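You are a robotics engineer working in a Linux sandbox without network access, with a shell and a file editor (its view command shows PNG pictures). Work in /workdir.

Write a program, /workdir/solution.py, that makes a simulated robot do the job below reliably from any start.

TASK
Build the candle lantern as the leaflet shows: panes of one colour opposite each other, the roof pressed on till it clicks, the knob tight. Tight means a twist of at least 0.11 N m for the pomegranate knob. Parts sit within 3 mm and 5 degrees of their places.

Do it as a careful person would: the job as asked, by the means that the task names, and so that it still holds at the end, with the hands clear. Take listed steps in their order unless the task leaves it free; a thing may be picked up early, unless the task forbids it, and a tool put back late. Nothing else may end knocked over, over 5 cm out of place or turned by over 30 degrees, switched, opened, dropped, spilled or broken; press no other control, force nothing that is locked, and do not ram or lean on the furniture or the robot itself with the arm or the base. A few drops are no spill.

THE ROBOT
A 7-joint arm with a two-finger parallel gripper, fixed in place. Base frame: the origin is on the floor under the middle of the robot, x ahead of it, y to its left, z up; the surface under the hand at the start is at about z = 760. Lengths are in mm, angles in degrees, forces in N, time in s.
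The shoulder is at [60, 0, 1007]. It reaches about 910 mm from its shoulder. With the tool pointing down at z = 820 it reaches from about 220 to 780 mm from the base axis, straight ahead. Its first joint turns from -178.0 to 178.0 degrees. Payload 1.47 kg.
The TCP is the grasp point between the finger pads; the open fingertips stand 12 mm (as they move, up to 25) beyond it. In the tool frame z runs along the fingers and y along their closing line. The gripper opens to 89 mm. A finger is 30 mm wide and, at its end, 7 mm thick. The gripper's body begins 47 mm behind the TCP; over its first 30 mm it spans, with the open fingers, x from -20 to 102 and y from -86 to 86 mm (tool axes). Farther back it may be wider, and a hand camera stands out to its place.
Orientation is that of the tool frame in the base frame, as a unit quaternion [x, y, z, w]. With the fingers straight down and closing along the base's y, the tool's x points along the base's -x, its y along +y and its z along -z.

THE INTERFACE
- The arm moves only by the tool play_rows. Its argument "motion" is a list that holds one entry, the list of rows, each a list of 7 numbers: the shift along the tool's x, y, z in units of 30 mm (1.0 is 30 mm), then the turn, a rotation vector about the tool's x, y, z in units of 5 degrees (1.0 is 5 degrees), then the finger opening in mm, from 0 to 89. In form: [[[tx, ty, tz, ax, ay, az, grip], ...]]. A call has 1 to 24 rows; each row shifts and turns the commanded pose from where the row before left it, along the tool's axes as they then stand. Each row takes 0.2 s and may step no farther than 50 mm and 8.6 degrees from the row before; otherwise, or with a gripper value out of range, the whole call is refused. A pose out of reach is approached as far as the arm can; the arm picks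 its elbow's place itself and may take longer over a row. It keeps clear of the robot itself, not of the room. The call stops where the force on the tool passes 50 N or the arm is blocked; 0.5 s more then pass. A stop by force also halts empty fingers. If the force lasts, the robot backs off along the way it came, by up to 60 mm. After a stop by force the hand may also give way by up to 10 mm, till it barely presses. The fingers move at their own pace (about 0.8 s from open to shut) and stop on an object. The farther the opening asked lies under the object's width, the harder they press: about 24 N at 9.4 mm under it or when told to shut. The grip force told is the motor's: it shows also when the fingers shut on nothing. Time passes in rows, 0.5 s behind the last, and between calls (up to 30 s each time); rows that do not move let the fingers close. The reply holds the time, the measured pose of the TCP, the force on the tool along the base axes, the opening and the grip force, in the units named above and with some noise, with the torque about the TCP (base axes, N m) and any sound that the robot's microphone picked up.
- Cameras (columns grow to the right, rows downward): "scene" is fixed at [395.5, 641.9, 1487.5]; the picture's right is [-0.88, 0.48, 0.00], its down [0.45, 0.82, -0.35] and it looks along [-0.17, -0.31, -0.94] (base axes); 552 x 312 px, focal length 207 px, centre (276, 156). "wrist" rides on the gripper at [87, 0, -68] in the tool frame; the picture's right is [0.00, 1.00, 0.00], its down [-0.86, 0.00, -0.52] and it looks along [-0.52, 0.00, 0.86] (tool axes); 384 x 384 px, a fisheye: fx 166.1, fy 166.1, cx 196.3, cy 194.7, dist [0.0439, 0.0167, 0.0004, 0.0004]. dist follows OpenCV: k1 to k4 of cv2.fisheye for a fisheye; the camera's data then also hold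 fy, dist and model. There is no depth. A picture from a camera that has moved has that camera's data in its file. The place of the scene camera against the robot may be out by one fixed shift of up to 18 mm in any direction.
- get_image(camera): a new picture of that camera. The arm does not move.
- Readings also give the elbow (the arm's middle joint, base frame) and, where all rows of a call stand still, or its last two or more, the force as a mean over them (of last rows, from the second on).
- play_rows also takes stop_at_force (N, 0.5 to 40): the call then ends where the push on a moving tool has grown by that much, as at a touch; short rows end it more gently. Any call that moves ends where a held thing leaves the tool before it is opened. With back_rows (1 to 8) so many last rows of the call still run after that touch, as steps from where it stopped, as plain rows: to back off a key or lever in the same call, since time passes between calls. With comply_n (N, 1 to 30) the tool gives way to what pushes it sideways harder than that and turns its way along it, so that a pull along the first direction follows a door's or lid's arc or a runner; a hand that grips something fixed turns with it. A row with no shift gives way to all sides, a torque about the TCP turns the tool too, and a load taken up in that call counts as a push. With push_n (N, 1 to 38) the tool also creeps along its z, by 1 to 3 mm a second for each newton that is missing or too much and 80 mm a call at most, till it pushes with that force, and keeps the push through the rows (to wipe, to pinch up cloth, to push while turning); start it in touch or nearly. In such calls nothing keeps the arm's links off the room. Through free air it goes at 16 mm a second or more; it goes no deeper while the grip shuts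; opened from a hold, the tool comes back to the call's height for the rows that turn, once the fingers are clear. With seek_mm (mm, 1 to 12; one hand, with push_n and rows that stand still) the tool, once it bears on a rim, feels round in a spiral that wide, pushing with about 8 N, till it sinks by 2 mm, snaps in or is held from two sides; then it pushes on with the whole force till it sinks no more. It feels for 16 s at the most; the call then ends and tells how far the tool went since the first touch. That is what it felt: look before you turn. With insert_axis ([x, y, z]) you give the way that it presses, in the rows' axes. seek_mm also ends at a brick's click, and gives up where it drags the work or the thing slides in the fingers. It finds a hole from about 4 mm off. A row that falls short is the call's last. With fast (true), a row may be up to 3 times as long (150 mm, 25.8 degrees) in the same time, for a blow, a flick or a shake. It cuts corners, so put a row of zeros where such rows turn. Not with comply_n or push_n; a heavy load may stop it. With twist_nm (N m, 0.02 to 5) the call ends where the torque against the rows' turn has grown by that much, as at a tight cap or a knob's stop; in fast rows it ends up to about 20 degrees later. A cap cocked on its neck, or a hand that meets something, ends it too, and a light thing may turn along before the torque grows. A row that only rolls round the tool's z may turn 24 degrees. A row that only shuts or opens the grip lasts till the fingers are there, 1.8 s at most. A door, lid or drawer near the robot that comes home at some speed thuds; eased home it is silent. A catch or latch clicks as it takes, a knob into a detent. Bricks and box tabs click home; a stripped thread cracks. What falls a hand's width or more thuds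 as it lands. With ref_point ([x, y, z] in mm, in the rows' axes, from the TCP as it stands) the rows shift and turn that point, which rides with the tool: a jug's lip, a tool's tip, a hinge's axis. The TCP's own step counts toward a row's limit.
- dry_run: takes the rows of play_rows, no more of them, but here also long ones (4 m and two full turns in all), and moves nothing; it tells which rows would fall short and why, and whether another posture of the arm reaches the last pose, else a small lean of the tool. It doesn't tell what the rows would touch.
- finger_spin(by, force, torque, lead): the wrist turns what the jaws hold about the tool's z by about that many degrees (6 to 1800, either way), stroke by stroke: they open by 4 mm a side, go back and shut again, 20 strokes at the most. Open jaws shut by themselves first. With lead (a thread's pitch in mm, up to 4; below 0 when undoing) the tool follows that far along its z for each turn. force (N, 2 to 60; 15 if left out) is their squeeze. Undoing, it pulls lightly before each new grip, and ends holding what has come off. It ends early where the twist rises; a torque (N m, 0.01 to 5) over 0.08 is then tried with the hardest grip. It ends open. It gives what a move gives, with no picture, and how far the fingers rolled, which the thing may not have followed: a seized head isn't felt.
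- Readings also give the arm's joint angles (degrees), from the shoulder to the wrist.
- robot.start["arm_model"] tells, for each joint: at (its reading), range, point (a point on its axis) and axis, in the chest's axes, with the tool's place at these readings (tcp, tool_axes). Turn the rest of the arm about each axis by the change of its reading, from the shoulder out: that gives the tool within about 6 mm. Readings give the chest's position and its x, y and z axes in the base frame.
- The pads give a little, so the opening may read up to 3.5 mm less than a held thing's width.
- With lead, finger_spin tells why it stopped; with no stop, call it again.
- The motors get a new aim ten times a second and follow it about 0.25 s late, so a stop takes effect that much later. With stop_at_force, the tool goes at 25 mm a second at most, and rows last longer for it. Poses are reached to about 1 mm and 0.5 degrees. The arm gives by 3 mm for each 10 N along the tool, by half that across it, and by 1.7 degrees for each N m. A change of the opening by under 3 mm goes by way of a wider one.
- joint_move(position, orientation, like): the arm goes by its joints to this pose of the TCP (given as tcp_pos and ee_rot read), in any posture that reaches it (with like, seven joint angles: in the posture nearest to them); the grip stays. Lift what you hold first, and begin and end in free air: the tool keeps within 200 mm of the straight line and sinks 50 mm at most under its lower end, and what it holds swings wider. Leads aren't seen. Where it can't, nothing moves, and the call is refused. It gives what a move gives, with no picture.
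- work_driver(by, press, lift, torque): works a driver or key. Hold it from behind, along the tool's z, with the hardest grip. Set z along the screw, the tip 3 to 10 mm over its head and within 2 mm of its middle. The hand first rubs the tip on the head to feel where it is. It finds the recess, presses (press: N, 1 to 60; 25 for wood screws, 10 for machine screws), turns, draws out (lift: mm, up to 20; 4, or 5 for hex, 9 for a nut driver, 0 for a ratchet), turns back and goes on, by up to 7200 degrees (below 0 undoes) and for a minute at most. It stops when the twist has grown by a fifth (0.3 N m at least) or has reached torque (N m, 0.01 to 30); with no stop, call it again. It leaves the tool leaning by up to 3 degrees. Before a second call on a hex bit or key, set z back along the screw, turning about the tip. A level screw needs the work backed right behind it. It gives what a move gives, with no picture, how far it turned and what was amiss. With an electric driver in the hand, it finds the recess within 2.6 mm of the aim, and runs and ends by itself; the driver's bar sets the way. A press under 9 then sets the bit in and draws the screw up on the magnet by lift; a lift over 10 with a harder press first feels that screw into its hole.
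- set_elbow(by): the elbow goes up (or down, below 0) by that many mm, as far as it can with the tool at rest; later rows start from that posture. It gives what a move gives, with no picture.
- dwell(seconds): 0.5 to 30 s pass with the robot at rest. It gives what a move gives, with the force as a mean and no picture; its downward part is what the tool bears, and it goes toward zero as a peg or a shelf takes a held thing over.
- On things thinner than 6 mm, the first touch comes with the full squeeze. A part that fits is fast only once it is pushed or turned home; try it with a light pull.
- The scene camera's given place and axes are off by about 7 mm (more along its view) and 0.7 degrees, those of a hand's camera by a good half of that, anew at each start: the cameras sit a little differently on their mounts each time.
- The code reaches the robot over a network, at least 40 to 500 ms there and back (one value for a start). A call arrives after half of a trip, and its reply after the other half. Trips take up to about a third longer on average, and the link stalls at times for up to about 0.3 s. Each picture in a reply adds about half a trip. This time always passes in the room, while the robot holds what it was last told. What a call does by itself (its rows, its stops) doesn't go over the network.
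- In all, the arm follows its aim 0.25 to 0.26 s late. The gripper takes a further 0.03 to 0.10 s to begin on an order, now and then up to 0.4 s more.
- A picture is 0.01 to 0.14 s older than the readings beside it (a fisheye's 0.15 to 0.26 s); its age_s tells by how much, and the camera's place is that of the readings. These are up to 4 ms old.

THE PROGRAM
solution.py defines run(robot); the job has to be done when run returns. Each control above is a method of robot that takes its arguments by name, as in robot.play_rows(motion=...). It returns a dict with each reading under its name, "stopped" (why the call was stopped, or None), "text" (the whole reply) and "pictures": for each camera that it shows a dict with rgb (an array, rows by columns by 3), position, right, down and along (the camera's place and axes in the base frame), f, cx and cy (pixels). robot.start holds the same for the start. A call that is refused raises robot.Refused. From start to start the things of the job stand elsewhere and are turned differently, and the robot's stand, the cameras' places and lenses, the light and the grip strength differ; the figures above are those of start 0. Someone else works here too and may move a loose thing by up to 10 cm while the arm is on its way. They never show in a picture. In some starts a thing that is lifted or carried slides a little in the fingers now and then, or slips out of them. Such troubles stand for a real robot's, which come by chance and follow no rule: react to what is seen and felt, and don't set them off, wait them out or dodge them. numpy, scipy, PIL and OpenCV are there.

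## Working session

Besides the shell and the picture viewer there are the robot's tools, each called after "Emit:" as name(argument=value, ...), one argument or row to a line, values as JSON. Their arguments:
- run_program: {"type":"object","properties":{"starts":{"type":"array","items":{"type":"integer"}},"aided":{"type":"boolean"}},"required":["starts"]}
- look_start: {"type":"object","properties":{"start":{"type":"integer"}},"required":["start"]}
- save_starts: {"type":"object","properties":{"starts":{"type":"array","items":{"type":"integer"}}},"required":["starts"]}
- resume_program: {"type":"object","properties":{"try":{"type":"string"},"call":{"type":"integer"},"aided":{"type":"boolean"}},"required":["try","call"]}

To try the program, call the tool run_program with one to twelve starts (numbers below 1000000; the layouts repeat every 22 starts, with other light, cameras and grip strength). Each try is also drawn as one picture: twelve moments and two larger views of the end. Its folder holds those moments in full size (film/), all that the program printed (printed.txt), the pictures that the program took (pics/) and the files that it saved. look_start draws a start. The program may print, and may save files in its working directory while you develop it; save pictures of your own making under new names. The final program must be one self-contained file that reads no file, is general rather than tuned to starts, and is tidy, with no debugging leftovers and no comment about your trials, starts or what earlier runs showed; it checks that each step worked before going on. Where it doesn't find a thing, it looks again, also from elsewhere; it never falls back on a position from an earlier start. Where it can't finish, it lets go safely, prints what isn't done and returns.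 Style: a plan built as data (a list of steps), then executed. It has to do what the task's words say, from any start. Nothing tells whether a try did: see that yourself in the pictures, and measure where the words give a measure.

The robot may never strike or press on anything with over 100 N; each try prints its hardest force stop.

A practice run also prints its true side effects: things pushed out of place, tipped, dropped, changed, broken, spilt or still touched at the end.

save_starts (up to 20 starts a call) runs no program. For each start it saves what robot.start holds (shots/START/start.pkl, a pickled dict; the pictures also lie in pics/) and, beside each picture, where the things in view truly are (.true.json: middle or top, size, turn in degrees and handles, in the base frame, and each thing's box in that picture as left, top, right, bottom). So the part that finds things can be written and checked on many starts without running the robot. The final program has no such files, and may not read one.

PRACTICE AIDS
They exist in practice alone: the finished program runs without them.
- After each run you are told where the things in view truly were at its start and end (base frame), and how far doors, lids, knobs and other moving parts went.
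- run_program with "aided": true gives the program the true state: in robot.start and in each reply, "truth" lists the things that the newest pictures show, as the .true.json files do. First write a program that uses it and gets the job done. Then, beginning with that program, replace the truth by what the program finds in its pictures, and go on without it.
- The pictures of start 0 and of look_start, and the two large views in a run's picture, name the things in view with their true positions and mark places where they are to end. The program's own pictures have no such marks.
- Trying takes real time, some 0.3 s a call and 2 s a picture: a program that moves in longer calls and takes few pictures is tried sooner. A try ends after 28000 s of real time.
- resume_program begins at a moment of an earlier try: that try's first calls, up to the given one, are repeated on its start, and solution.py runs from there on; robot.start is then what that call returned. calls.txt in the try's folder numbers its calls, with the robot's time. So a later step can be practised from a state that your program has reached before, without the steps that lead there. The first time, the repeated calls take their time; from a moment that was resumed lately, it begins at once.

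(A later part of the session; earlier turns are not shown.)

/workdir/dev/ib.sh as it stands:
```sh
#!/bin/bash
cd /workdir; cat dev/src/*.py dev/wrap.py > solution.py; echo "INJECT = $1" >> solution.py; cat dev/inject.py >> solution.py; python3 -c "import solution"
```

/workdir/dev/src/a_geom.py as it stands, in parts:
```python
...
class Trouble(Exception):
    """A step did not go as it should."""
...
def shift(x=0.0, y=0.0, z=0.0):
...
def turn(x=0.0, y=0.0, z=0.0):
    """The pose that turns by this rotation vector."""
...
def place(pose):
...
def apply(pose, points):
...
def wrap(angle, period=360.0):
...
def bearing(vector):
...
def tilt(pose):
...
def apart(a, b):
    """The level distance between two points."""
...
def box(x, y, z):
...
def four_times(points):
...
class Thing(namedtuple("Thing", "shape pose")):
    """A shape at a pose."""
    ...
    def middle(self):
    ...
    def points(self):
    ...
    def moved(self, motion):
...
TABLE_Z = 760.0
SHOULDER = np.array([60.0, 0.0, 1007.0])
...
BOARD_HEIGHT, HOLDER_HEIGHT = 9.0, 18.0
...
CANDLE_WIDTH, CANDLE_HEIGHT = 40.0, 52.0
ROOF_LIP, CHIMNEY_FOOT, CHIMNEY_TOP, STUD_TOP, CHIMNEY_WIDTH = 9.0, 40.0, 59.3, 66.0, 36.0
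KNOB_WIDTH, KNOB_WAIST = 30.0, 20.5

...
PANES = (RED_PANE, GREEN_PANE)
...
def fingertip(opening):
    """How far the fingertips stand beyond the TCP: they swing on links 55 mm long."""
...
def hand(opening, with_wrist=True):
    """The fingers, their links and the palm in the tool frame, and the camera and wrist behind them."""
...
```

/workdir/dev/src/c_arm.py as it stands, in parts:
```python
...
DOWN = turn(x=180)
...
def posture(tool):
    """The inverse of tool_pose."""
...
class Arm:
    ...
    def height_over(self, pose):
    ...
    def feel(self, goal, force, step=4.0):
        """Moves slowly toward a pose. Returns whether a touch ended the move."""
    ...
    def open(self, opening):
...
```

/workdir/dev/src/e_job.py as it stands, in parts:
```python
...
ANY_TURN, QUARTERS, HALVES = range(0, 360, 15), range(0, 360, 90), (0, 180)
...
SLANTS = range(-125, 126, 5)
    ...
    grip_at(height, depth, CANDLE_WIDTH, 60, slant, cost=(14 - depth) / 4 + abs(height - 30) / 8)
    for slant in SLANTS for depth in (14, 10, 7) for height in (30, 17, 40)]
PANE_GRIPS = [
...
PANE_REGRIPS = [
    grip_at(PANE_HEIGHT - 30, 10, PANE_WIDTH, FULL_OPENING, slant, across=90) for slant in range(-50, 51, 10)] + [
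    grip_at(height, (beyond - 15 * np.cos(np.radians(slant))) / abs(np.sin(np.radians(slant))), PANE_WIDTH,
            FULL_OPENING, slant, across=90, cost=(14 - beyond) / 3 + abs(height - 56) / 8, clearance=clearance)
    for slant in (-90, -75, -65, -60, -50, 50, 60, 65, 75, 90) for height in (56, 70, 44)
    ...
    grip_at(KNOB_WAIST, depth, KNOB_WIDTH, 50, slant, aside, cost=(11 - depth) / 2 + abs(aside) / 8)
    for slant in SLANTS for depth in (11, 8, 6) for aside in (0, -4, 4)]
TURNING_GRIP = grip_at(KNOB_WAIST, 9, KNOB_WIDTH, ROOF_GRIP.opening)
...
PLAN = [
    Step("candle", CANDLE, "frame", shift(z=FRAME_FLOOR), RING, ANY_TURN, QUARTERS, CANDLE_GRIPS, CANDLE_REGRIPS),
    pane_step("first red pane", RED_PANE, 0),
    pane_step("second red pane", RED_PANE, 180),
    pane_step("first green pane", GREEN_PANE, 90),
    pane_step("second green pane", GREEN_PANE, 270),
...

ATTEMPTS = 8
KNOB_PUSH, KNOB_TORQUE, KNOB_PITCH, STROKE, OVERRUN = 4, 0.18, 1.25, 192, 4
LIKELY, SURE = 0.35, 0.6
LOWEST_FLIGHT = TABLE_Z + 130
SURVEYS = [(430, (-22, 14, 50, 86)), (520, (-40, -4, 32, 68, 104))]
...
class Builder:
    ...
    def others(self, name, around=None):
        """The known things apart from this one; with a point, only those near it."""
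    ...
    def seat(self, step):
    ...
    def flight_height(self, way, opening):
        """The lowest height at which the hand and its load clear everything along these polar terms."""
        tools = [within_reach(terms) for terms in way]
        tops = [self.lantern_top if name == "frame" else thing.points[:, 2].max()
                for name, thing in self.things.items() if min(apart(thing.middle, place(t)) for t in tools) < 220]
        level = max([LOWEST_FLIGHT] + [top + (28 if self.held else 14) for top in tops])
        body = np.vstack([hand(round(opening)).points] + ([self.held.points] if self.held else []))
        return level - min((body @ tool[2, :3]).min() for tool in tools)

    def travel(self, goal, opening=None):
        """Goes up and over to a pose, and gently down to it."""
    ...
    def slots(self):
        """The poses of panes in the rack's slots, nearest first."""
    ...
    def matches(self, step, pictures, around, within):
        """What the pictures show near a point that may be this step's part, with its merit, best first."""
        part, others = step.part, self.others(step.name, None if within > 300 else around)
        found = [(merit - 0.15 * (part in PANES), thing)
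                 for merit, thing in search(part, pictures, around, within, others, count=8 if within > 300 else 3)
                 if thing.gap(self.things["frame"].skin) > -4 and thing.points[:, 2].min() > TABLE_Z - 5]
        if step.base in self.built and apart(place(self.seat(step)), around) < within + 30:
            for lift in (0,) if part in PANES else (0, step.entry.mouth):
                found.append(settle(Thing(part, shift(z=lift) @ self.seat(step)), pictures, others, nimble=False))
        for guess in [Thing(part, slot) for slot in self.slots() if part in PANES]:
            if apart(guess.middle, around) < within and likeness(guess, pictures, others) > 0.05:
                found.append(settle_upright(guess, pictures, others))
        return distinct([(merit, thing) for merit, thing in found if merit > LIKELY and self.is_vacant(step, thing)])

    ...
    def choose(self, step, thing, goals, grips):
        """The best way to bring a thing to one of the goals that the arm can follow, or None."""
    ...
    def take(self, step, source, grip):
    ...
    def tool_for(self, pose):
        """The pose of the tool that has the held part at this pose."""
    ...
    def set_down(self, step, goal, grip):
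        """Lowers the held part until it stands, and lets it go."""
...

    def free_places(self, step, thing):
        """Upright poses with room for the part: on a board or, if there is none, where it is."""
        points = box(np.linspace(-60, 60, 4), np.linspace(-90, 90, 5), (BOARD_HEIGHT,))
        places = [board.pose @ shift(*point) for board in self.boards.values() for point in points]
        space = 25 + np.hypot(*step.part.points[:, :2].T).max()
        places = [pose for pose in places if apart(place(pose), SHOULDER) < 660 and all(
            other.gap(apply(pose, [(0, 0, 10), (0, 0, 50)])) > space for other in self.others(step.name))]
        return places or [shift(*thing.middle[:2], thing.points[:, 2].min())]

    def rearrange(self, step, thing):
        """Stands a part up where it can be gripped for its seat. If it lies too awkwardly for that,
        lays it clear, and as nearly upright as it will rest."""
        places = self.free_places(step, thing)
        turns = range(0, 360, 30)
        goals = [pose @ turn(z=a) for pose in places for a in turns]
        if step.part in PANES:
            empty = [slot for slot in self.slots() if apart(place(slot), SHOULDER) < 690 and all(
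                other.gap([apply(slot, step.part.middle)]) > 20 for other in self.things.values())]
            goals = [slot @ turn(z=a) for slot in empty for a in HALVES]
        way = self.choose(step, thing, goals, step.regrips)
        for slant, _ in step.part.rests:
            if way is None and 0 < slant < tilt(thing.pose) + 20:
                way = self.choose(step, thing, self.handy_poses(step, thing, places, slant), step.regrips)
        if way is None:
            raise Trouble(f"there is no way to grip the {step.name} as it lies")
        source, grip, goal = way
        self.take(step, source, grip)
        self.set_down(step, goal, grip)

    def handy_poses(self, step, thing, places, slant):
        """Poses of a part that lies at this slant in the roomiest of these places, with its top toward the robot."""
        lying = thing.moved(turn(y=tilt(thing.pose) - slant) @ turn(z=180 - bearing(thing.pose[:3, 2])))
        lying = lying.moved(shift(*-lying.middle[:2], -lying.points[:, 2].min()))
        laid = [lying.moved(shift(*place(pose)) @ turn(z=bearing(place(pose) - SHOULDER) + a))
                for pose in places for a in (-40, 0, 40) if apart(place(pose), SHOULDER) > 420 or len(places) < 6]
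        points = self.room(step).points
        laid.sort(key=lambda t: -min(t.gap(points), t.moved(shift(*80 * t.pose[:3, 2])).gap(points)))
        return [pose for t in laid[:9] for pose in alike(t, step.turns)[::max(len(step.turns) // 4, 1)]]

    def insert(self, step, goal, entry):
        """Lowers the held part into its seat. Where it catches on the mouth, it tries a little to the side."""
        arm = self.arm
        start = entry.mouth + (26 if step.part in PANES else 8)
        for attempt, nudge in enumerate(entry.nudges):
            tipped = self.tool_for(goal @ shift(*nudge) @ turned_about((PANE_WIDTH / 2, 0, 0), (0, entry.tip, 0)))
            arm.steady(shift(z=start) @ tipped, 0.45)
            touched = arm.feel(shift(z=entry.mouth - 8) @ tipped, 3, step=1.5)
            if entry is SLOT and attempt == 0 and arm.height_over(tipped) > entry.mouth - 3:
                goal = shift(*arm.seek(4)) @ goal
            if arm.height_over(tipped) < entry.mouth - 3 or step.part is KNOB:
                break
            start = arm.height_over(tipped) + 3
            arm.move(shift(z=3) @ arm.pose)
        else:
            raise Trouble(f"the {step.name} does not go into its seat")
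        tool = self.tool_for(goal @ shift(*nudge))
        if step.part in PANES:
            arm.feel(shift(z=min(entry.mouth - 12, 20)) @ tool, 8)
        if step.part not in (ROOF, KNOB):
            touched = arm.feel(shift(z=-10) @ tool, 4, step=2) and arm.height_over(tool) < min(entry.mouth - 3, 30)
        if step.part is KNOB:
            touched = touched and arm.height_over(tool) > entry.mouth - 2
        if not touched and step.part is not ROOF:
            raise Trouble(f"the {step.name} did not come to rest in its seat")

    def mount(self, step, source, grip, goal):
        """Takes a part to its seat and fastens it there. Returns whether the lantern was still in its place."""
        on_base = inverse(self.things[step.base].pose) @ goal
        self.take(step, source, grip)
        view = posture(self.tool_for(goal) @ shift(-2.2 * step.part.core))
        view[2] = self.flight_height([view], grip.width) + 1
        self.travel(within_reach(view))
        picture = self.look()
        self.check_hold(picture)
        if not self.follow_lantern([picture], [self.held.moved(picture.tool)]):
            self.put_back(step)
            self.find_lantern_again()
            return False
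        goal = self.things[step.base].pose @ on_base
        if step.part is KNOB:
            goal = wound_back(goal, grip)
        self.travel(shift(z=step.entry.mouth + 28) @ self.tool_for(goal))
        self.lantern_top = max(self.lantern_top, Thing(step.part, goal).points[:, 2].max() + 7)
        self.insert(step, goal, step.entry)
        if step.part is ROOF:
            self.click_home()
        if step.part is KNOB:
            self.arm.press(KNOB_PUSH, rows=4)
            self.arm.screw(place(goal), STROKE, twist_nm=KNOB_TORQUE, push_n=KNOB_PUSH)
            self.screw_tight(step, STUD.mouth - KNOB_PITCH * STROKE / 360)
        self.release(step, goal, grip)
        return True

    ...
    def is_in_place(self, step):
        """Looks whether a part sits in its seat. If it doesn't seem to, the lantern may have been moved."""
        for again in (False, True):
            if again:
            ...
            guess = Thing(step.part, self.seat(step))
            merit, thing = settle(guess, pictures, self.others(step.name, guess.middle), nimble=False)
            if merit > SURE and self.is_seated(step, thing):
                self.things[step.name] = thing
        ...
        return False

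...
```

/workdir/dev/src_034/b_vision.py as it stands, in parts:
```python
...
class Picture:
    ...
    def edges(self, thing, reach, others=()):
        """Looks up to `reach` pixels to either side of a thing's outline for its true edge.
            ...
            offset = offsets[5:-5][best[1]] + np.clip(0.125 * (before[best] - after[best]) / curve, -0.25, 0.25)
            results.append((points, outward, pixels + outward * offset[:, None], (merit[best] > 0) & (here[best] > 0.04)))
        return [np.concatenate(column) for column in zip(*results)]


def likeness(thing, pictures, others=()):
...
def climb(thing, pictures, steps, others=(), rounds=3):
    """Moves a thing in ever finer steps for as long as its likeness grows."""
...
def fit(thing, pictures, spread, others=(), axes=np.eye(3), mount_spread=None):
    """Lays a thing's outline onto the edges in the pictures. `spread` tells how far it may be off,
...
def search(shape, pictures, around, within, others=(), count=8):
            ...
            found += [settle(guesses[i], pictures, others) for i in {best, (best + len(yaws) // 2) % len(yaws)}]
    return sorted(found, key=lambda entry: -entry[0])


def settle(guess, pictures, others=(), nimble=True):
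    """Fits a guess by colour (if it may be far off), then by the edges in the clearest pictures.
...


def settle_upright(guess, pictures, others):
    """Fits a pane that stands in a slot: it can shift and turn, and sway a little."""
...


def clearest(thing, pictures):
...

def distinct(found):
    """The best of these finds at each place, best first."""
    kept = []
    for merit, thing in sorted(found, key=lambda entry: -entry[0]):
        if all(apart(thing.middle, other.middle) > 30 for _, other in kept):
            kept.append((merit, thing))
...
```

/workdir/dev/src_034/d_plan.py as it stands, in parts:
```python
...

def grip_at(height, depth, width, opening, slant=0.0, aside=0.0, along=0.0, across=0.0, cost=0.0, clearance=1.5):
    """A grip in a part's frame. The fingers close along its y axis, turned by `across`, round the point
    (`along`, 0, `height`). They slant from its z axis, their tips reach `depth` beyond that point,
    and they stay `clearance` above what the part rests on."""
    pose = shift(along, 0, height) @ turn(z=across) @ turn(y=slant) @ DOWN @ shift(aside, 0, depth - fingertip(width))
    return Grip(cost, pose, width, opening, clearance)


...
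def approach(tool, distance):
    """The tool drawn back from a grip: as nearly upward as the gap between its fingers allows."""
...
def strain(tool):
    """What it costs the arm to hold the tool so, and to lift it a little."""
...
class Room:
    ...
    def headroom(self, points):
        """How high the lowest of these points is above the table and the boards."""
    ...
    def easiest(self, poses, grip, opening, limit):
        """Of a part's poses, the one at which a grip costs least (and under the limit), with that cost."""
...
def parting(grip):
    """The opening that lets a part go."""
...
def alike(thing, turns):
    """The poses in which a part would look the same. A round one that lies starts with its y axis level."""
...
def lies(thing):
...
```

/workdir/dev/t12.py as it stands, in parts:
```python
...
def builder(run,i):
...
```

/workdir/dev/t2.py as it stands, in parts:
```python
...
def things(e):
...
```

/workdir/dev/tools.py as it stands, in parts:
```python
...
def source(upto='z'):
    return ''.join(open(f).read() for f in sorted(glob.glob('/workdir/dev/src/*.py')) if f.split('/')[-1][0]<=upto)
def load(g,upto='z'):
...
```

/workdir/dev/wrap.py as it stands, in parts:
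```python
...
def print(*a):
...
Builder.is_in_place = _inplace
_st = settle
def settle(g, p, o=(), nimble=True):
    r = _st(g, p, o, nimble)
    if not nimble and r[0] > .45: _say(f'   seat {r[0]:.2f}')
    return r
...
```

```bash
cd /workdir; cat > dev/sub.py <<'E'
def sub(f,a,b,n=1):
    s=open(f).read(); assert s.count(a)>=1,(f,a); assert n==0 or s.count(a)==n,(a,s.count(a)); open(f,'w').write(s.replace(a,b))
A,B,C,D,J=['/workdir/dev/src/'+n+'.py' for n in ('a_geom','b_vision','c_arm','d_plan','e_job')]; W='/workdir/dev/wrap.py'
E
cd dev; python3 - <<'E'
from sub import *
s=open(B).read()
i=s.index('def settle(guess'); j=s.index('def settle_upright')
s=s[:i]+'''def settle(guess, pictures, others=()):
    """Fits a rough guess, first by its colours and then by its edges. Returns its merit, and it."""
    shape = guess.shape
    step, (rise, slant) = shape.core / 4, shape.slack
    _, thing = climb(guess, pictures, (step, step, min(rise, 4), 0, 0, 10), others)
    if shape.colour != "dark" and slant > 1:
        _, thing = climb(thing, pictures, (2, 2, 2, slant, slant, 4), others)
    return align(thing, pictures, others, step, rise, slant)


def align(guess, pictures, others, step=2, rise=3, slant=2):
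    """Fits a close guess by the edges in the clearest pictures. Returns its merit, and it."""
    share, thing = fit(guess, clearest(guess, pictures), (step, step, rise, slant, slant, 8), others)
    return (share + likeness(thing, pictures, others)) / 2, thing


'''+s[j:]
open(B,'w').write(s)
sub(B,'''    return sorted(found, key=lambda entry: -entry[0])


def settle(''','''    # A highlight can pull the fit by colour aside, so the best find is also tried from around it.
    found += [align(thing.moved(shift(*aside)), pictures, others, shape.core / 4, *shape.slack)
              for _, thing in ranked(found)[:1] for aside in four_times((shape.core / 8, 0, 0))]
    return ranked(found)


def settle(''')
sub(B,'''def distinct(found):''','''def ranked(found):
    return sorted(found, key=lambda entry: -entry[0])


def distinct(found):''')
sub(B,'''in sorted(found, key=lambda entry: -entry[0]):
        if all''','''in ranked(found):
        if all''')
sub(J,'''found.append(settle(Thing(part, shift(z=lift) @ self.seat(step)), pictures, others, nimble=False))''','''found.append(align(Thing(part, shift(z=lift) @ self.seat(step)), pictures, others))''')
sub(J,'''merit, thing = settle(guess, pictures, self.others(step.name, guess.middle), nimble=False)
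            if merit > SURE and''','''merit, thing = align(guess, pictures, self.others(step.name, guess.middle))
            if merit > FAIR and''')
sub(J,'LIKELY, SURE = 0.35, 0.6\nLOWEST_FLIGHT = TABLE_Z + 130','LIKELY, FAIR, SURE = 0.35, 0.5, 0.6\nLOWEST_FLIGHT = TABLE_Z + 130\nLONGEST_SLIDE = 40')
sub(J,'top + (28 if self.held else 14)','top + (LONGEST_SLIDE if self.held else 14)')
sub(J,'start = entry.mouth + (26 if step.part in PANES else 8)','start = entry.mouth + (LONGEST_SLIDE if step.part in PANES else 8)')
sub(J,'''            touched = arm.feel(shift(z=-10) @ tool, 4, step=2) and arm.height_over(tool) < min(entry.mouth - 3, 30)
''','''            touched = arm.feel(shift(z=-10) @ tool, 4, step=2)
            touched = touched and arm.height_over(tool) < min(entry.mouth - 3, LONGEST_SLIDE)
''')
sub(J,'self.travel(shift(z=step.entry.mouth + 28) @ self.tool_for(goal))','self.travel(shift(z=step.entry.mouth + LONGEST_SLIDE) @ self.tool_for(goal))')
sub(D,'''def grip_at(height, depth, width, opening, slant=0.0, aside=0.0, along=0.0, across=0.0, cost=0.0, clearance=1.5):
    """A grip in a part's frame. The fingers close along its y axis, turned by `across`, round the point
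    (`along`, 0, `height`). They slant from its z axis, their tips reach `depth` beyond that point,
    and they stay `clearance` above what the part rests on."""
    pose = shift(along, 0, height) @ turn(z=across) @ turn(y=slant) @ DOWN @ shift(aside, 0, depth - fingertip(width))
''','''def grip_at(height, depth, width, opening, slant=0, aside=0, along=0, swing=(0, 0, 0), cost=0, clearance=1.5):
    """A grip in a part's frame. The fingers close along its y axis, round the point (`along`, 0, `height`).
    They slant from its z axis, their tips reach `depth` beyond that point, and they stay `clearance`
    above what the part rests on. `swing` turns the whole grip about that point."""
    pose = shift(along, 0, height) @ turn(*swing) @ turn(y=slant) @ DOWN @ shift(aside, 0, depth - fingertip(width))
''')
sub(J,'''slant, across=90) for slant in range(-50, 51, 10)] + [''','''slant, swing=(0, 0, 90))
    for slant in range(-50, 51, 10)] + [''')
sub(J,'FULL_OPENING, slant, across=90, cost=','FULL_OPENING, slant, swing=(0, 0, 90), cost=')
sub(J,'''    for slant in SLANTS for depth in (14, 10, 7) for height in (30, 17, 40)]''','''    for slant in SLANTS for depth in (14, 10, 7) for height in (30, 17, 40)] + [
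    grip_at(CANDLE_HEIGHT / 2, depth, CANDLE_HEIGHT, opening, swing=(90, 0, 0), cost=(10 - depth + 72 - opening) / 4 + 2)
    for depth in (10, 0, -6) for opening in (72, 62)]''')
sub(J,'''    for slant in SLANTS for depth in (11, 8, 6) for aside in (0, -4, 4)]''','''    for slant in SLANTS for depth in (11, 8, 6) for aside in (0, -4, 4)] + [
    grip_at(19.6, depth, KNOB_LENGTH, 54, slant, swing=(rest, 0, 0), cost=(11 - depth) / 2 + 4)
    for slant in range(-50, 51, 10) for depth in (11, 6) for rest in (73, 117)]''')
sub(A,'KNOB_WIDTH, KNOB_WAIST = 30.0, 20.5','KNOB_WIDTH, KNOB_WAIST, KNOB_LENGTH = 30.0, 20.5, 42.0')
sub(W,'''_st = settle
def settle(g, p, o=(), nimble=True):
    r = _st(g, p, o, nimble)
    if not nimble and r[0] > .45''','''_st = align
def align(g, p, o, *k):
    r = _st(g, p, o, *k)
    if not k and r[0] > .3''')
E
cat > t18.py <<'E'
from t12 import *
import re
b,L,P=builder('037_start44',47); step=PLAN[5]
tr=[x for x in L[47]['truth'] if x['name']=='lantern roof'][0]
m,t=b.matches(step,P[46:48],b.things['roof'].middle,130)[0]; print(m,apply(t.pose,(0,0,33))-tr['centre'])
for run,k in (('037_start37',0),('037_start47',0),('037_start43',6)):
    step=PLAN[k]; i=int(re.findall(r'#(\d+) %s 0'%step.name,open(f'/workdir/runs/{run}/log.txt').read())[-1])
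    b,L,P=builder(run,i); m,th=b.matches(step,P[i-1:i+1],b.things[step.name].middle,130)[0]; b.things[step.name]=th
    print(run,i,m,th.middle,tilt(th.pose),bearing(th.pose[:3,2])); t=time.process_time()
    try: b.rearrange(step,th)
    except Trouble as e: print(e)
    print('   cpu',time.process_time()-t)
    cv2.imwrite(f'/workdir/dev/v_{run}.png',np.hstack([up(L[j]['rgb'][...,::-1],1) if 0 else L[j]['rgb'][...,::-1] for j in (i-1,i)]))
cv2.imwrite('/workdir/dev/v.png',np.vstack([cv2.imread(f'/workdir/dev/v_{r}.png') for r in ('037_start37','037_start47','037_start43')]))
E
python3 t18.py
```

```text
265 101 [0, 10, 75, 80, 85, 90, 95, 100, 105, 110, 115, 120, 125, 130, 135, 140, 145, 150, 155, 160, 165, 170, 175, 180]
0.8020556656189323 [ 0.19 -1.24 -0.95]
037_start37 27 0.9199878936228545 [331.74 302.23 786.81] 69.45981898392039 170.16512490240353
there is no way to grip the candle as it lies
   cpu 6.895725305999999
037_start47 27 0.8610290730937143 [195.55 519.3  780.23] 94.074100952622 79.7023771207881
there is no way to grip the candle as it lies
   cpu 4.573368334000001
037_start43 65 0.7188828989683864 [402.39 381.5  775.65] 73.27838669858312 -114.61631234228693
   take [515.76  47.07 789.57 103.89  33.28  -8.52] [ -5.87 -15.43  24.32] 74 1.5
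   put [448.24  17.38 798.65  90.75  20.    -0.26] [503.75 145.34 776.78] 73
   cpu 6.943869724999995
```

View /workdir/dev/v.png

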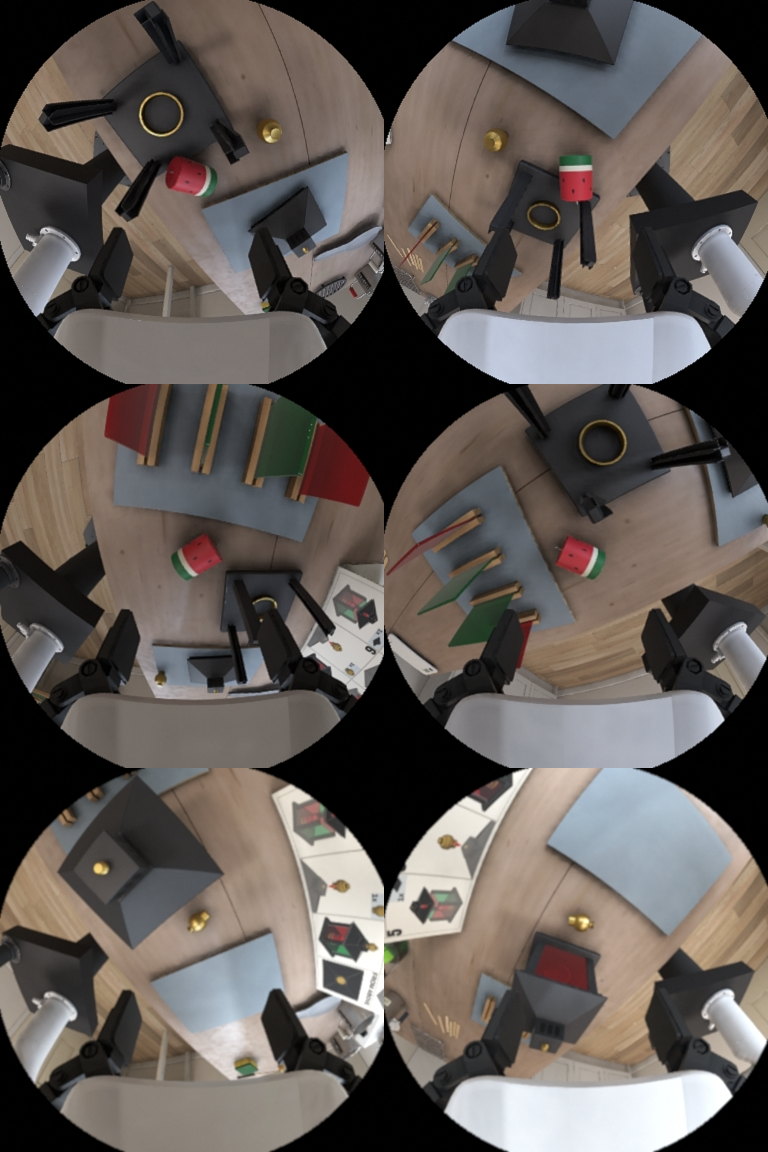

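```bash
cd /workdir/dev; cat > t19.py <<'E'
from t12 import *
import re
for run,k in (('037_start37',0),('037_start47',0)):
    step=PLAN[k]; i=int(re.findall(r'#(\d+) %s 0'%step.name,open(f'/workdir/runs/{run}/log.txt').read())[-1])
    b,L,P=builder(run,i); m,th=b.matches(step,P[i-1:i+1],b.things[step.name].middle,130)[0]; b.things[step.name]=th
    room=b.room(step); pts=room.points[apart(room.points.T,th.middle)<250]
    G=[(('x',slant,depth,height,op),grip_at(height, depth, CANDLE_WIDTH, op, slant)) for slant in range(-140,141,10) for depth in (10,3) for height in (12,26,44) for op in (48,)]
    G+=[(('l',aside,depth,op),grip_at(26, depth, CANDLE_HEIGHT, op, aside=aside,swing=(90,0,0))) for depth in (5,-8) for op in (62,) for aside in (-15,0,15)]
    R=[]
    for key,g in G:
        for n,pose in enumerate(alike(th,ANY_TURN)):
            tool=pose@g.pose
            if strain(tool)==np.inf or room.headroom(Thing(hand(g.opening),tool).skin)<1.5: continue
            g0=Thing(hand(g.opening),tool).gap(pts)
            if g0<-6: continue
            gap=min(Thing(hand(g.opening),approach(tool,d)).gap(pts) for d in (0,15,30,45,70,100))
            R.append((round(gap,1),round(g0,1),key,posture(tool)[3:].round()))
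    R.sort(key=lambda r:-r[0]); print(run,len(R)); [print('  ',r) for r in R[:10]]
E
python3 t19.py
```

```text
265 101 [0, 10, 75, 80, 85, 90, 95, 100, 105, 110, 115, 120, 125, 130, 135, 140, 145, 150, 155, 160, 165, 170, 175, 180]
037_start37 172
   (np.float64(20.7), np.float64(20.7), ('x', -100, 3, 12, 48), array([124.,  34.,  -5.]))
   (np.float64(17.2), np.float64(17.2), ('x', -110, 3, 26, 48), array([124.,  50.,   3.]))
   (np.float64(17.1), np.float64(17.1), ('x', -110, 3, 26, 48), array([124.,  42., -10.]))
   (np.float64(17.0), np.float64(17.0), ('x', -110, 3, 12, 48), array([125.,  42., -11.]))
   (np.float64(15.8), np.float64(16.1), ('x', 90, 3, 12, 48), array([-58.,  25.,   1.]))
   (np.float64(13.8), np.float64(13.8), ('x', -100, 3, 26, 48), array([121.,  41.,   9.]))
   (np.float64(13.5), np.float64(13.5), ('x', -110, 3, 12, 48), array([125.,  33., -23.]))
   (np.float64(12.4), np.float64(12.4), ('x', 80, 3, 12, 48), array([-63.,  24.,  20.]))
   (np.float64(12.3), np.float64(12.3), ('x', -100, 3, 12, 48), array([125.,  25., -17.]))
   (np.float64(11.6), np.float64(11.6), ('x', 90, 3, 26, 48), array([-62.,  32.,  15.]))
037_start47 66
   (np.float64(29.9), np.float64(29.9), ('x', -130, 3, 12, 48), array([ 10., -10.,  37.]))
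   (np.float64(27.7), np.float64(27.7), ('x', -120, 3, 12, 48), array([  9., -12.,  27.]))
   (np.float64(25.3), np.float64(25.3), ('x', -140, 3, 12, 48), array([ 5.,  4., 46.]))
   (np.float64(23.2), np.float64(23.2), ('x', -130, 3, 26, 48), array([ 10., -10.,  37.]))
   (np.float64(22.6), np.float64(22.6), ('x', -130, 3, 12, 48), array([ 5.,  3., 36.]))
   (np.float64(21.6), np.float64(21.6), ('x', -110, 3, 12, 48), array([  7., -13.,  17.]))
   (np.float64(20.1), np.float64(20.1), ('x', -140, 10, 12, 48), array([ 5.,  4., 46.]))
   (np.float64(18.6), np.float64(19.0), ('x', -120, 3, 26, 48), array([  8., -12.,  27.]))
   (np.float64(18.0), np.float64(18.0), ('x', -140, 3, 26, 48), array([ 4.,  4., 46.]))
   (np.float64(18.0), np.float64(18.0), ('x', -130, 10, 12, 48), array([ 5.,  3., 36.]))
```

```bash
cd /workdir/dev; cat > t20.py <<'E'
from t12 import *
import re
for run,k in (('037_start37',0),('037_start47',0)):
    step=PLAN[k]; i=int(re.findall(r'#(\d+) %s 0'%step.name,open(f'/workdir/runs/{run}/log.txt').read())[-1])
    b,L,P=builder(run,i); m,th=b.matches(step,P[i-1:i+1],b.things[step.name].middle,130)[0]; b.things[step.name]=th
    room=b.room(step); places=b.free_places(step,th); print(run,list(b.boards),[place(p).round() for p in places])
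    H=b.handy_poses(step,th,places,90)
    n=0
    for g in step.regrips:
        c,s=room.easiest(alike(th,step.turns),g,g.opening,30)
        if s is not None:
            c2,go=room.easiest(H,g,parting(g),30); n+=1
            if n<14: print('  ',place(g.pose),round(180-tilt(g.pose)),round(g.cost,1),round(c,1),posture(s@g.pose),c2)
    print(n)
E
python3 t20.py
```

```text
265 101 [0, 10, 75, 80, 85, 90, 95, 100, 105, 110, 115, 120, 125, 130, 135, 140, 145, 150, 155, 160, 165, 170, 175, 180]
037_start37 ['rack', 'spare'] [array([502., 156., 769.])]
   [-7.69  0.   34.61] 125 1.2 6.8 [401.85  48.55 796.79 123.76  54.82 -16.79] inf
   [-10.97   0.    32.32] 125 2.2 8.5 [405.33  48.29 799.3  121.88  47.16 -29.33] 3.5011890357068074
   [-13.42   0.    30.6 ] 125 3.0 8.5 [406.64  47.99 800.99 122.17  47.01 -29.57] 3.5050293728447963
   [-8.13  0.   35.31] 120 1.2 5.7 [401.49  48.6  797.43 122.94  50.73 -13.75] inf
   [-11.6    0.    23.31] 120 1.0 5.2 [407.38  47.05 796.35 124.49  50.34 -15.12] 3.353641586132784
   [-11.6    0.    33.31] 120 2.2 5.0 [402.34  48.16 799.86 123.38  50.62 -14.14] 3.1378713235180298
   [-14.19   0.    21.81] 120 1.8 5.2 [408.07  46.73 798.18 124.81  50.25 -15.4 ] 3.0429502237113124
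   [-14.19   0.    31.81] 120 3.0 4.9 [402.98  47.84 801.68 123.7   50.54 -14.43] 2.9809207388217733
   [-8.51  0.   13.03] 115 1.6 6.6 [414.67  46.27 790.23 123.9   37.8  -25.4 ] inf
   [-8.51  0.   36.03] 115 1.2 4.9 [401.12  48.66 798.03 122.14  46.58 -10.8 ] inf
   [-12.13   0.    24.34] 115 1.0 4.3 [406.83  47.13 797.2  123.67  46.28 -12.04] 2.779186391716541
   [-12.13   0.    11.34] 115 2.6 5.0 [416.27  45.94 793.03 124.22  37.66 -25.61] 2.965104234507787
   [-12.13   0.    34.34] 115 2.2 4.6 [401.8   48.25 800.71 122.55  46.5  -11.13] 2.6358918941345215
112
037_start47 ['rack', 'spare'] [array([196., 519., 759.])]
   [-10.97   0.    22.32] 125 1.0 2.4 [533.82  75.35 791.43   4.36   2.35  30.84] inf
   [-10.97   0.     9.32] 125 2.6 1.1 [520.89  75.24 792.36   4.46   2.41  30.83] inf
   [-10.97   0.    32.32] 125 2.2 5.1 [543.77  75.43 790.72   4.28   2.31  30.84] inf
   [-13.42   0.    20.6 ] 125 1.8 1.5 [532.28  75.33 794.01   4.37   2.36  30.84] inf
   [-13.42   0.     7.6 ] 125 3.4 1.1 [519.35  75.23 794.93   4.48   2.41  30.83] inf
   [-13.42   0.    30.6 ] 125 3.0 3.4 [542.23  75.41 793.3    4.29   2.31  30.84] inf
   [-8.13  0.   12.31] 120 1.6 1.7 [523.66  75.26 789.32   4.44   2.01  25.85] inf
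   [-11.6    0.    23.31] 120 1.0 4.7 [534.84  75.36 791.99   4.35   1.97  25.85] inf
   [-11.6    0.    10.31] 120 2.6 1.6 [521.92  75.25 792.91   4.45   2.01  25.85] inf
   [-14.19   0.    21.81] 120 1.8 2.8 [533.54  75.34 794.69   4.36   1.97  25.85] inf
   [-14.19   0.     8.81] 120 3.4 0.9 [520.61  75.24 795.61   4.47   2.02  25.85] inf
   [-8.51  0.   13.03] 115 1.6 4.1 [524.41  75.27 789.64   4.43   1.62  20.86] inf
   [-12.13   0.    11.34] 115 2.6 3.9 [522.98  75.26 793.38   4.45   1.62  20.86] inf
32
```

```bash
cd /workdir/dev; python3 - <<'E'
from sub import *
s=open(J).read()
i=s.index('    def free_places'); j=s.index('    def insert(')
s=s[:i]+'''    def free_places(self, step, thing):
        """Upright poses with room for the part: on a board or, if there is none, where it is."""
        space = 25 + np.hypot(*step.part.points[:, :2].T).max()
        for x, y in ((60, 90), (75, 105)):
            points = box(np.linspace(-x, x, 4), np.linspace(-y, y, 5), (BOARD_HEIGHT,))
            places = [board.pose @ shift(*point) for board in self.boards.values() for point in points]
            places = [pose for pose in places if apart(place(pose), SHOULDER) < 660 and all(
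                other.gap(apply(pose, [(0, 0, 10), (0, 0, 50)])) > space for other in self.others(step.name))]
            if len(places) > 2:
                break
        return places or [shift(*thing.middle[:2], thing.points[:, 2].min())]

    def lying_poses(self, step, thing, places, slant, yaws):
        """Poses of a part that lies at this slant in the roomiest of these places.
        At no yaw its top is toward the robot."""
        lying = thing.moved(turn(y=tilt(thing.pose) - slant) @ turn(z=180 - bearing(thing.pose[:3, 2])))
        lying = lying.moved(shift(*-lying.middle[:2], -lying.points[:, 2].min()))
        laid = [lying.moved(shift(*place(pose)) @ turn(z=bearing(place(pose) - SHOULDER) + yaw))
                for pose in places for yaw in yaws if apart(place(pose), SHOULDER) > 420 or len(places) < 6]
        points = self.room(step).points
        laid.sort(key=lambda t: -min(t.gap(points), t.moved(shift(*80 * t.pose[:3, 2])).gap(points)))
        return [pose for t in laid[:3 * len(yaws)] for pose in alike(t, step.turns)[::max(len(step.turns) // 4, 1)]]

    def better_poses(self, step, thing):
        """Lists of poses for a part that can't be taken straight to its seat, the handiest first: upright,
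        then lying clear and as nearly upright as it will rest, and then lying clear any way round."""
        places = self.free_places(step, thing)
        if step.part in PANES:
            empty = [slot for slot in self.slots() if apart(place(slot), SHOULDER) < 690 and all(
                other.gap([apply(slot, step.part.middle)]) > 20 for other in self.things.values())]
            yield [slot @ turn(z=a) for slot in empty for a in HALVES]
        else:
            yield [pose @ turn(z=a) for pose in places for a in range(0, 360, 30)]
        if lies(thing):
            slants = [slant for slant, _ in step.part.rests if slant]
            nearest = np.argmin([abs(slant - tilt(thing.pose)) for slant in slants])
            for yaws, slant in product([(-40, 0, 40), range(80, 300, 50)], slants[:nearest + 1]):
                yield self.lying_poses(step, thing, places, slant, yaws)

    def rearrange(self, step, thing):
        """Moves a part to where it is easier to grip for its seat."""
        for goals in self.better_poses(step, thing):
            way = self.choose(step, thing, goals, step.regrips)
            if way:
                source, grip, goal = way
                self.take(step, source, grip)
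                self.set_down(step, goal, grip)
                return
        raise Trouble(f"there is no way to grip the {step.name} as it lies")

'''+s[j:]
open(J,'w').write(s)
E
python3 t18.py; python3 t12.py
```

```text
265 101 [0, 10, 75, 80, 85, 90, 95, 100, 105, 110, 115, 120, 125, 130, 135, 140, 145, 150, 155, 160, 165, 170, 175, 180]
0.8020556656189323 [ 0.19 -1.24 -0.95]
037_start37 27 0.9199878936228545 [331.74 302.23 786.81] 69.45981898392039 170.16512490240353
   take [404.89  47.75 796.   -59.02  33.78  -3.09] [ 9.25  0.   28.37] 100 1.5
   put [459.09  16.98 797.74   0.     0.   -10.  ] [526.2  142.36 788.49] 90
   cpu 11.182219513999998
037_start47 27 0.8610290730937143 [195.55 519.3  780.23] 94.074100952622 79.7023771207881
   take [535.87  75.79 795.18   7.09 -13.13  17.17] [-15.4    0.    24.39] 110 1.5
   put [403.71  29.61 804.21 140.15  12.82 -15.35] [435.01 195.12 788.81] 90
   cpu 4.557944431999999
037_start43 65 0.7188828989683864 [402.39 381.5  775.65] 73.27838669858312 -114.61631234228693
   take [515.76  47.07 789.57 103.89  33.28  -8.52] [ -5.87 -15.43  24.32] 74 1.5
   put [448.24  17.38 798.65  90.75  20.    -0.26] [503.75 145.34 776.78] 73
   cpu 7.050023685000006
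265 101 [0, 10, 75, 80, 85, 90, 95, 100, 105, 110, 115, 120, 125, 130, 135, 140, 145, 150, 155, 160, 165, 170, 175, 180]
020_start15 [323.95 281.97 778.75] 90.53066964993005
   take [386.32  46.66 790.9  -86.78  24.43  -1.37] [12.13  0.   24.34] 115 1.5
   put [462.1   17.07 799.96   0.    -0.   -25.  ] [525.   142.83 787.83] 90
   cpu 5.523834858
020_start12 [ 74.73 547.95 766.58] 82.33625833806194
   take [550.53  88.33 776.53 -26.98  -3.29   6.92] [-0.  -9.5 56. ] 90 -4
   put [505.37  18.68 779.78  -0.    -0.21  -0.  ] [485.7  143.92 770.28] 90
   cpu 0.4794702159999993
020_start18 [164.61 542.95 788.63] 89.98981502340548
   take [524.92  80.6  804.61 -28.21 -18.28  35.59] [-0.   15.98 83.41] 50 -4
   put [477.36  83.75 850.83 148.56 -26.1   42.65] [121.78 487.15 767.42] 0
   cpu 0.3540857150000001
020_start8 [453.3   39.02 775.17] 72.95042438438544
   take [400.27   5.68 792.63  64.48  -0.34 -16.08] [-16.47   0.    28.18] 65 1.5
   put [315.72 -27.1  797.18  -2.78  -3.15  64.92] [ 355.33 -152.04  769.  ] 0
   cpu 6.967990301
020_start13 [443.26 273.4  774.85] 73.13761442044068
   take [470.54  35.65 788.57 -78.6   11.63  -2.34] [12.77  0.   25.63] 85 1.5
   put [599.26  19.46 797.46  40.07  -7.73  -9.18] [635.56 217.56 777.75] 73
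   cpu 10.850785152
```

```bash
cd /workdir; python3 - <<'E'
import json,glob
f=sorted(glob.glob('shots/0/**/*true.json',recursive=True)); print(f)
for g in f[:1]:
    d=json.load(open(g)); d=d['things'] if isinstance(d,dict) else d
    for t in d:
        if 'lantern' in t['name'] or 'knob' in t['name']: print(t)
E
sed -i 's/^ATTEMPTS = 8/ATTEMPTS = 10/' dev/src/e_job.py; awk 'length>120{print FILENAME": "FNR": "length}' dev/src/*.py
```

```text
['shots/0/pics/000_scene.true.json', 'shots/0/pics/000_wrist.true.json']
{'name': 'lantern frame', 'centre': [372.0, 486.0, 819.0], 'size': [125.0, 125.0, 119.0], 'yaw': -136.0, 'tilt': 0, 'foot_top_z': [760.0, 879.0], 'box': [235, 163, 281, 212]}
{'name': 'lantern candle', 'centre': [368.0, 326.0, 786.0], 'size': [40.0, 40.0, 52.0], 'yaw': -156.0, 'tilt': 0, 'foot_top_z': [760.0, 812.0], 'box': [233, 143, 247, 158]}
{'name': 'lantern roof', 'centre': [571.0, 130.0, 802.0], 'size': [120.0, 120.0, 66.0], 'yaw': -38.0, 'tilt': 0, 'foot_top_z': [769.0, 835.0], 'box': [151, 119, 191, 151]}
{'name': 'pomegranate knob', 'centre': [328.0, 256.0, 780.0], 'size': [30.0, 30.0, 40.0], 'yaw': 146.0, 'tilt': 0, 'foot_top_z': [760.0, 800.0], 'box': [238, 127, 246, 136]}
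dev/src/b_vision.py: 191: 122
dev/src/e_job.py: 30: 121
```

```bash
cd /workdir/dev; python3 - <<'E'
from sub import *
sub(J,'''    grip_at(CANDLE_HEIGHT / 2, depth, CANDLE_HEIGHT, opening, swing=(90, 0, 0), cost=(10 - depth + 72 - opening) / 4 + 2)
    for depth in (10, 0, -6) for opening in (72, 62)]''','''    grip_at(CANDLE_HEIGHT / 2, -3, CANDLE_HEIGHT, opening, swing=(90, 0, 0), cost=8 + (72 - opening) / 4)
    for opening in (72, 62)]''')
sub(B,'''            results.append((points, outward, pixels + outward * offset[:, None], (merit[best] > 0) & (here[best] > 0.04)))
''','''            seen = (merit[best] > 0) & (here[best] > 0.04)
            results.append((points, outward, pixels + outward * offset[:, None], seen))
''')
E
cd ..; dev/ib.sh "['candle','roof','knob']"
```

```text
(no output)
```

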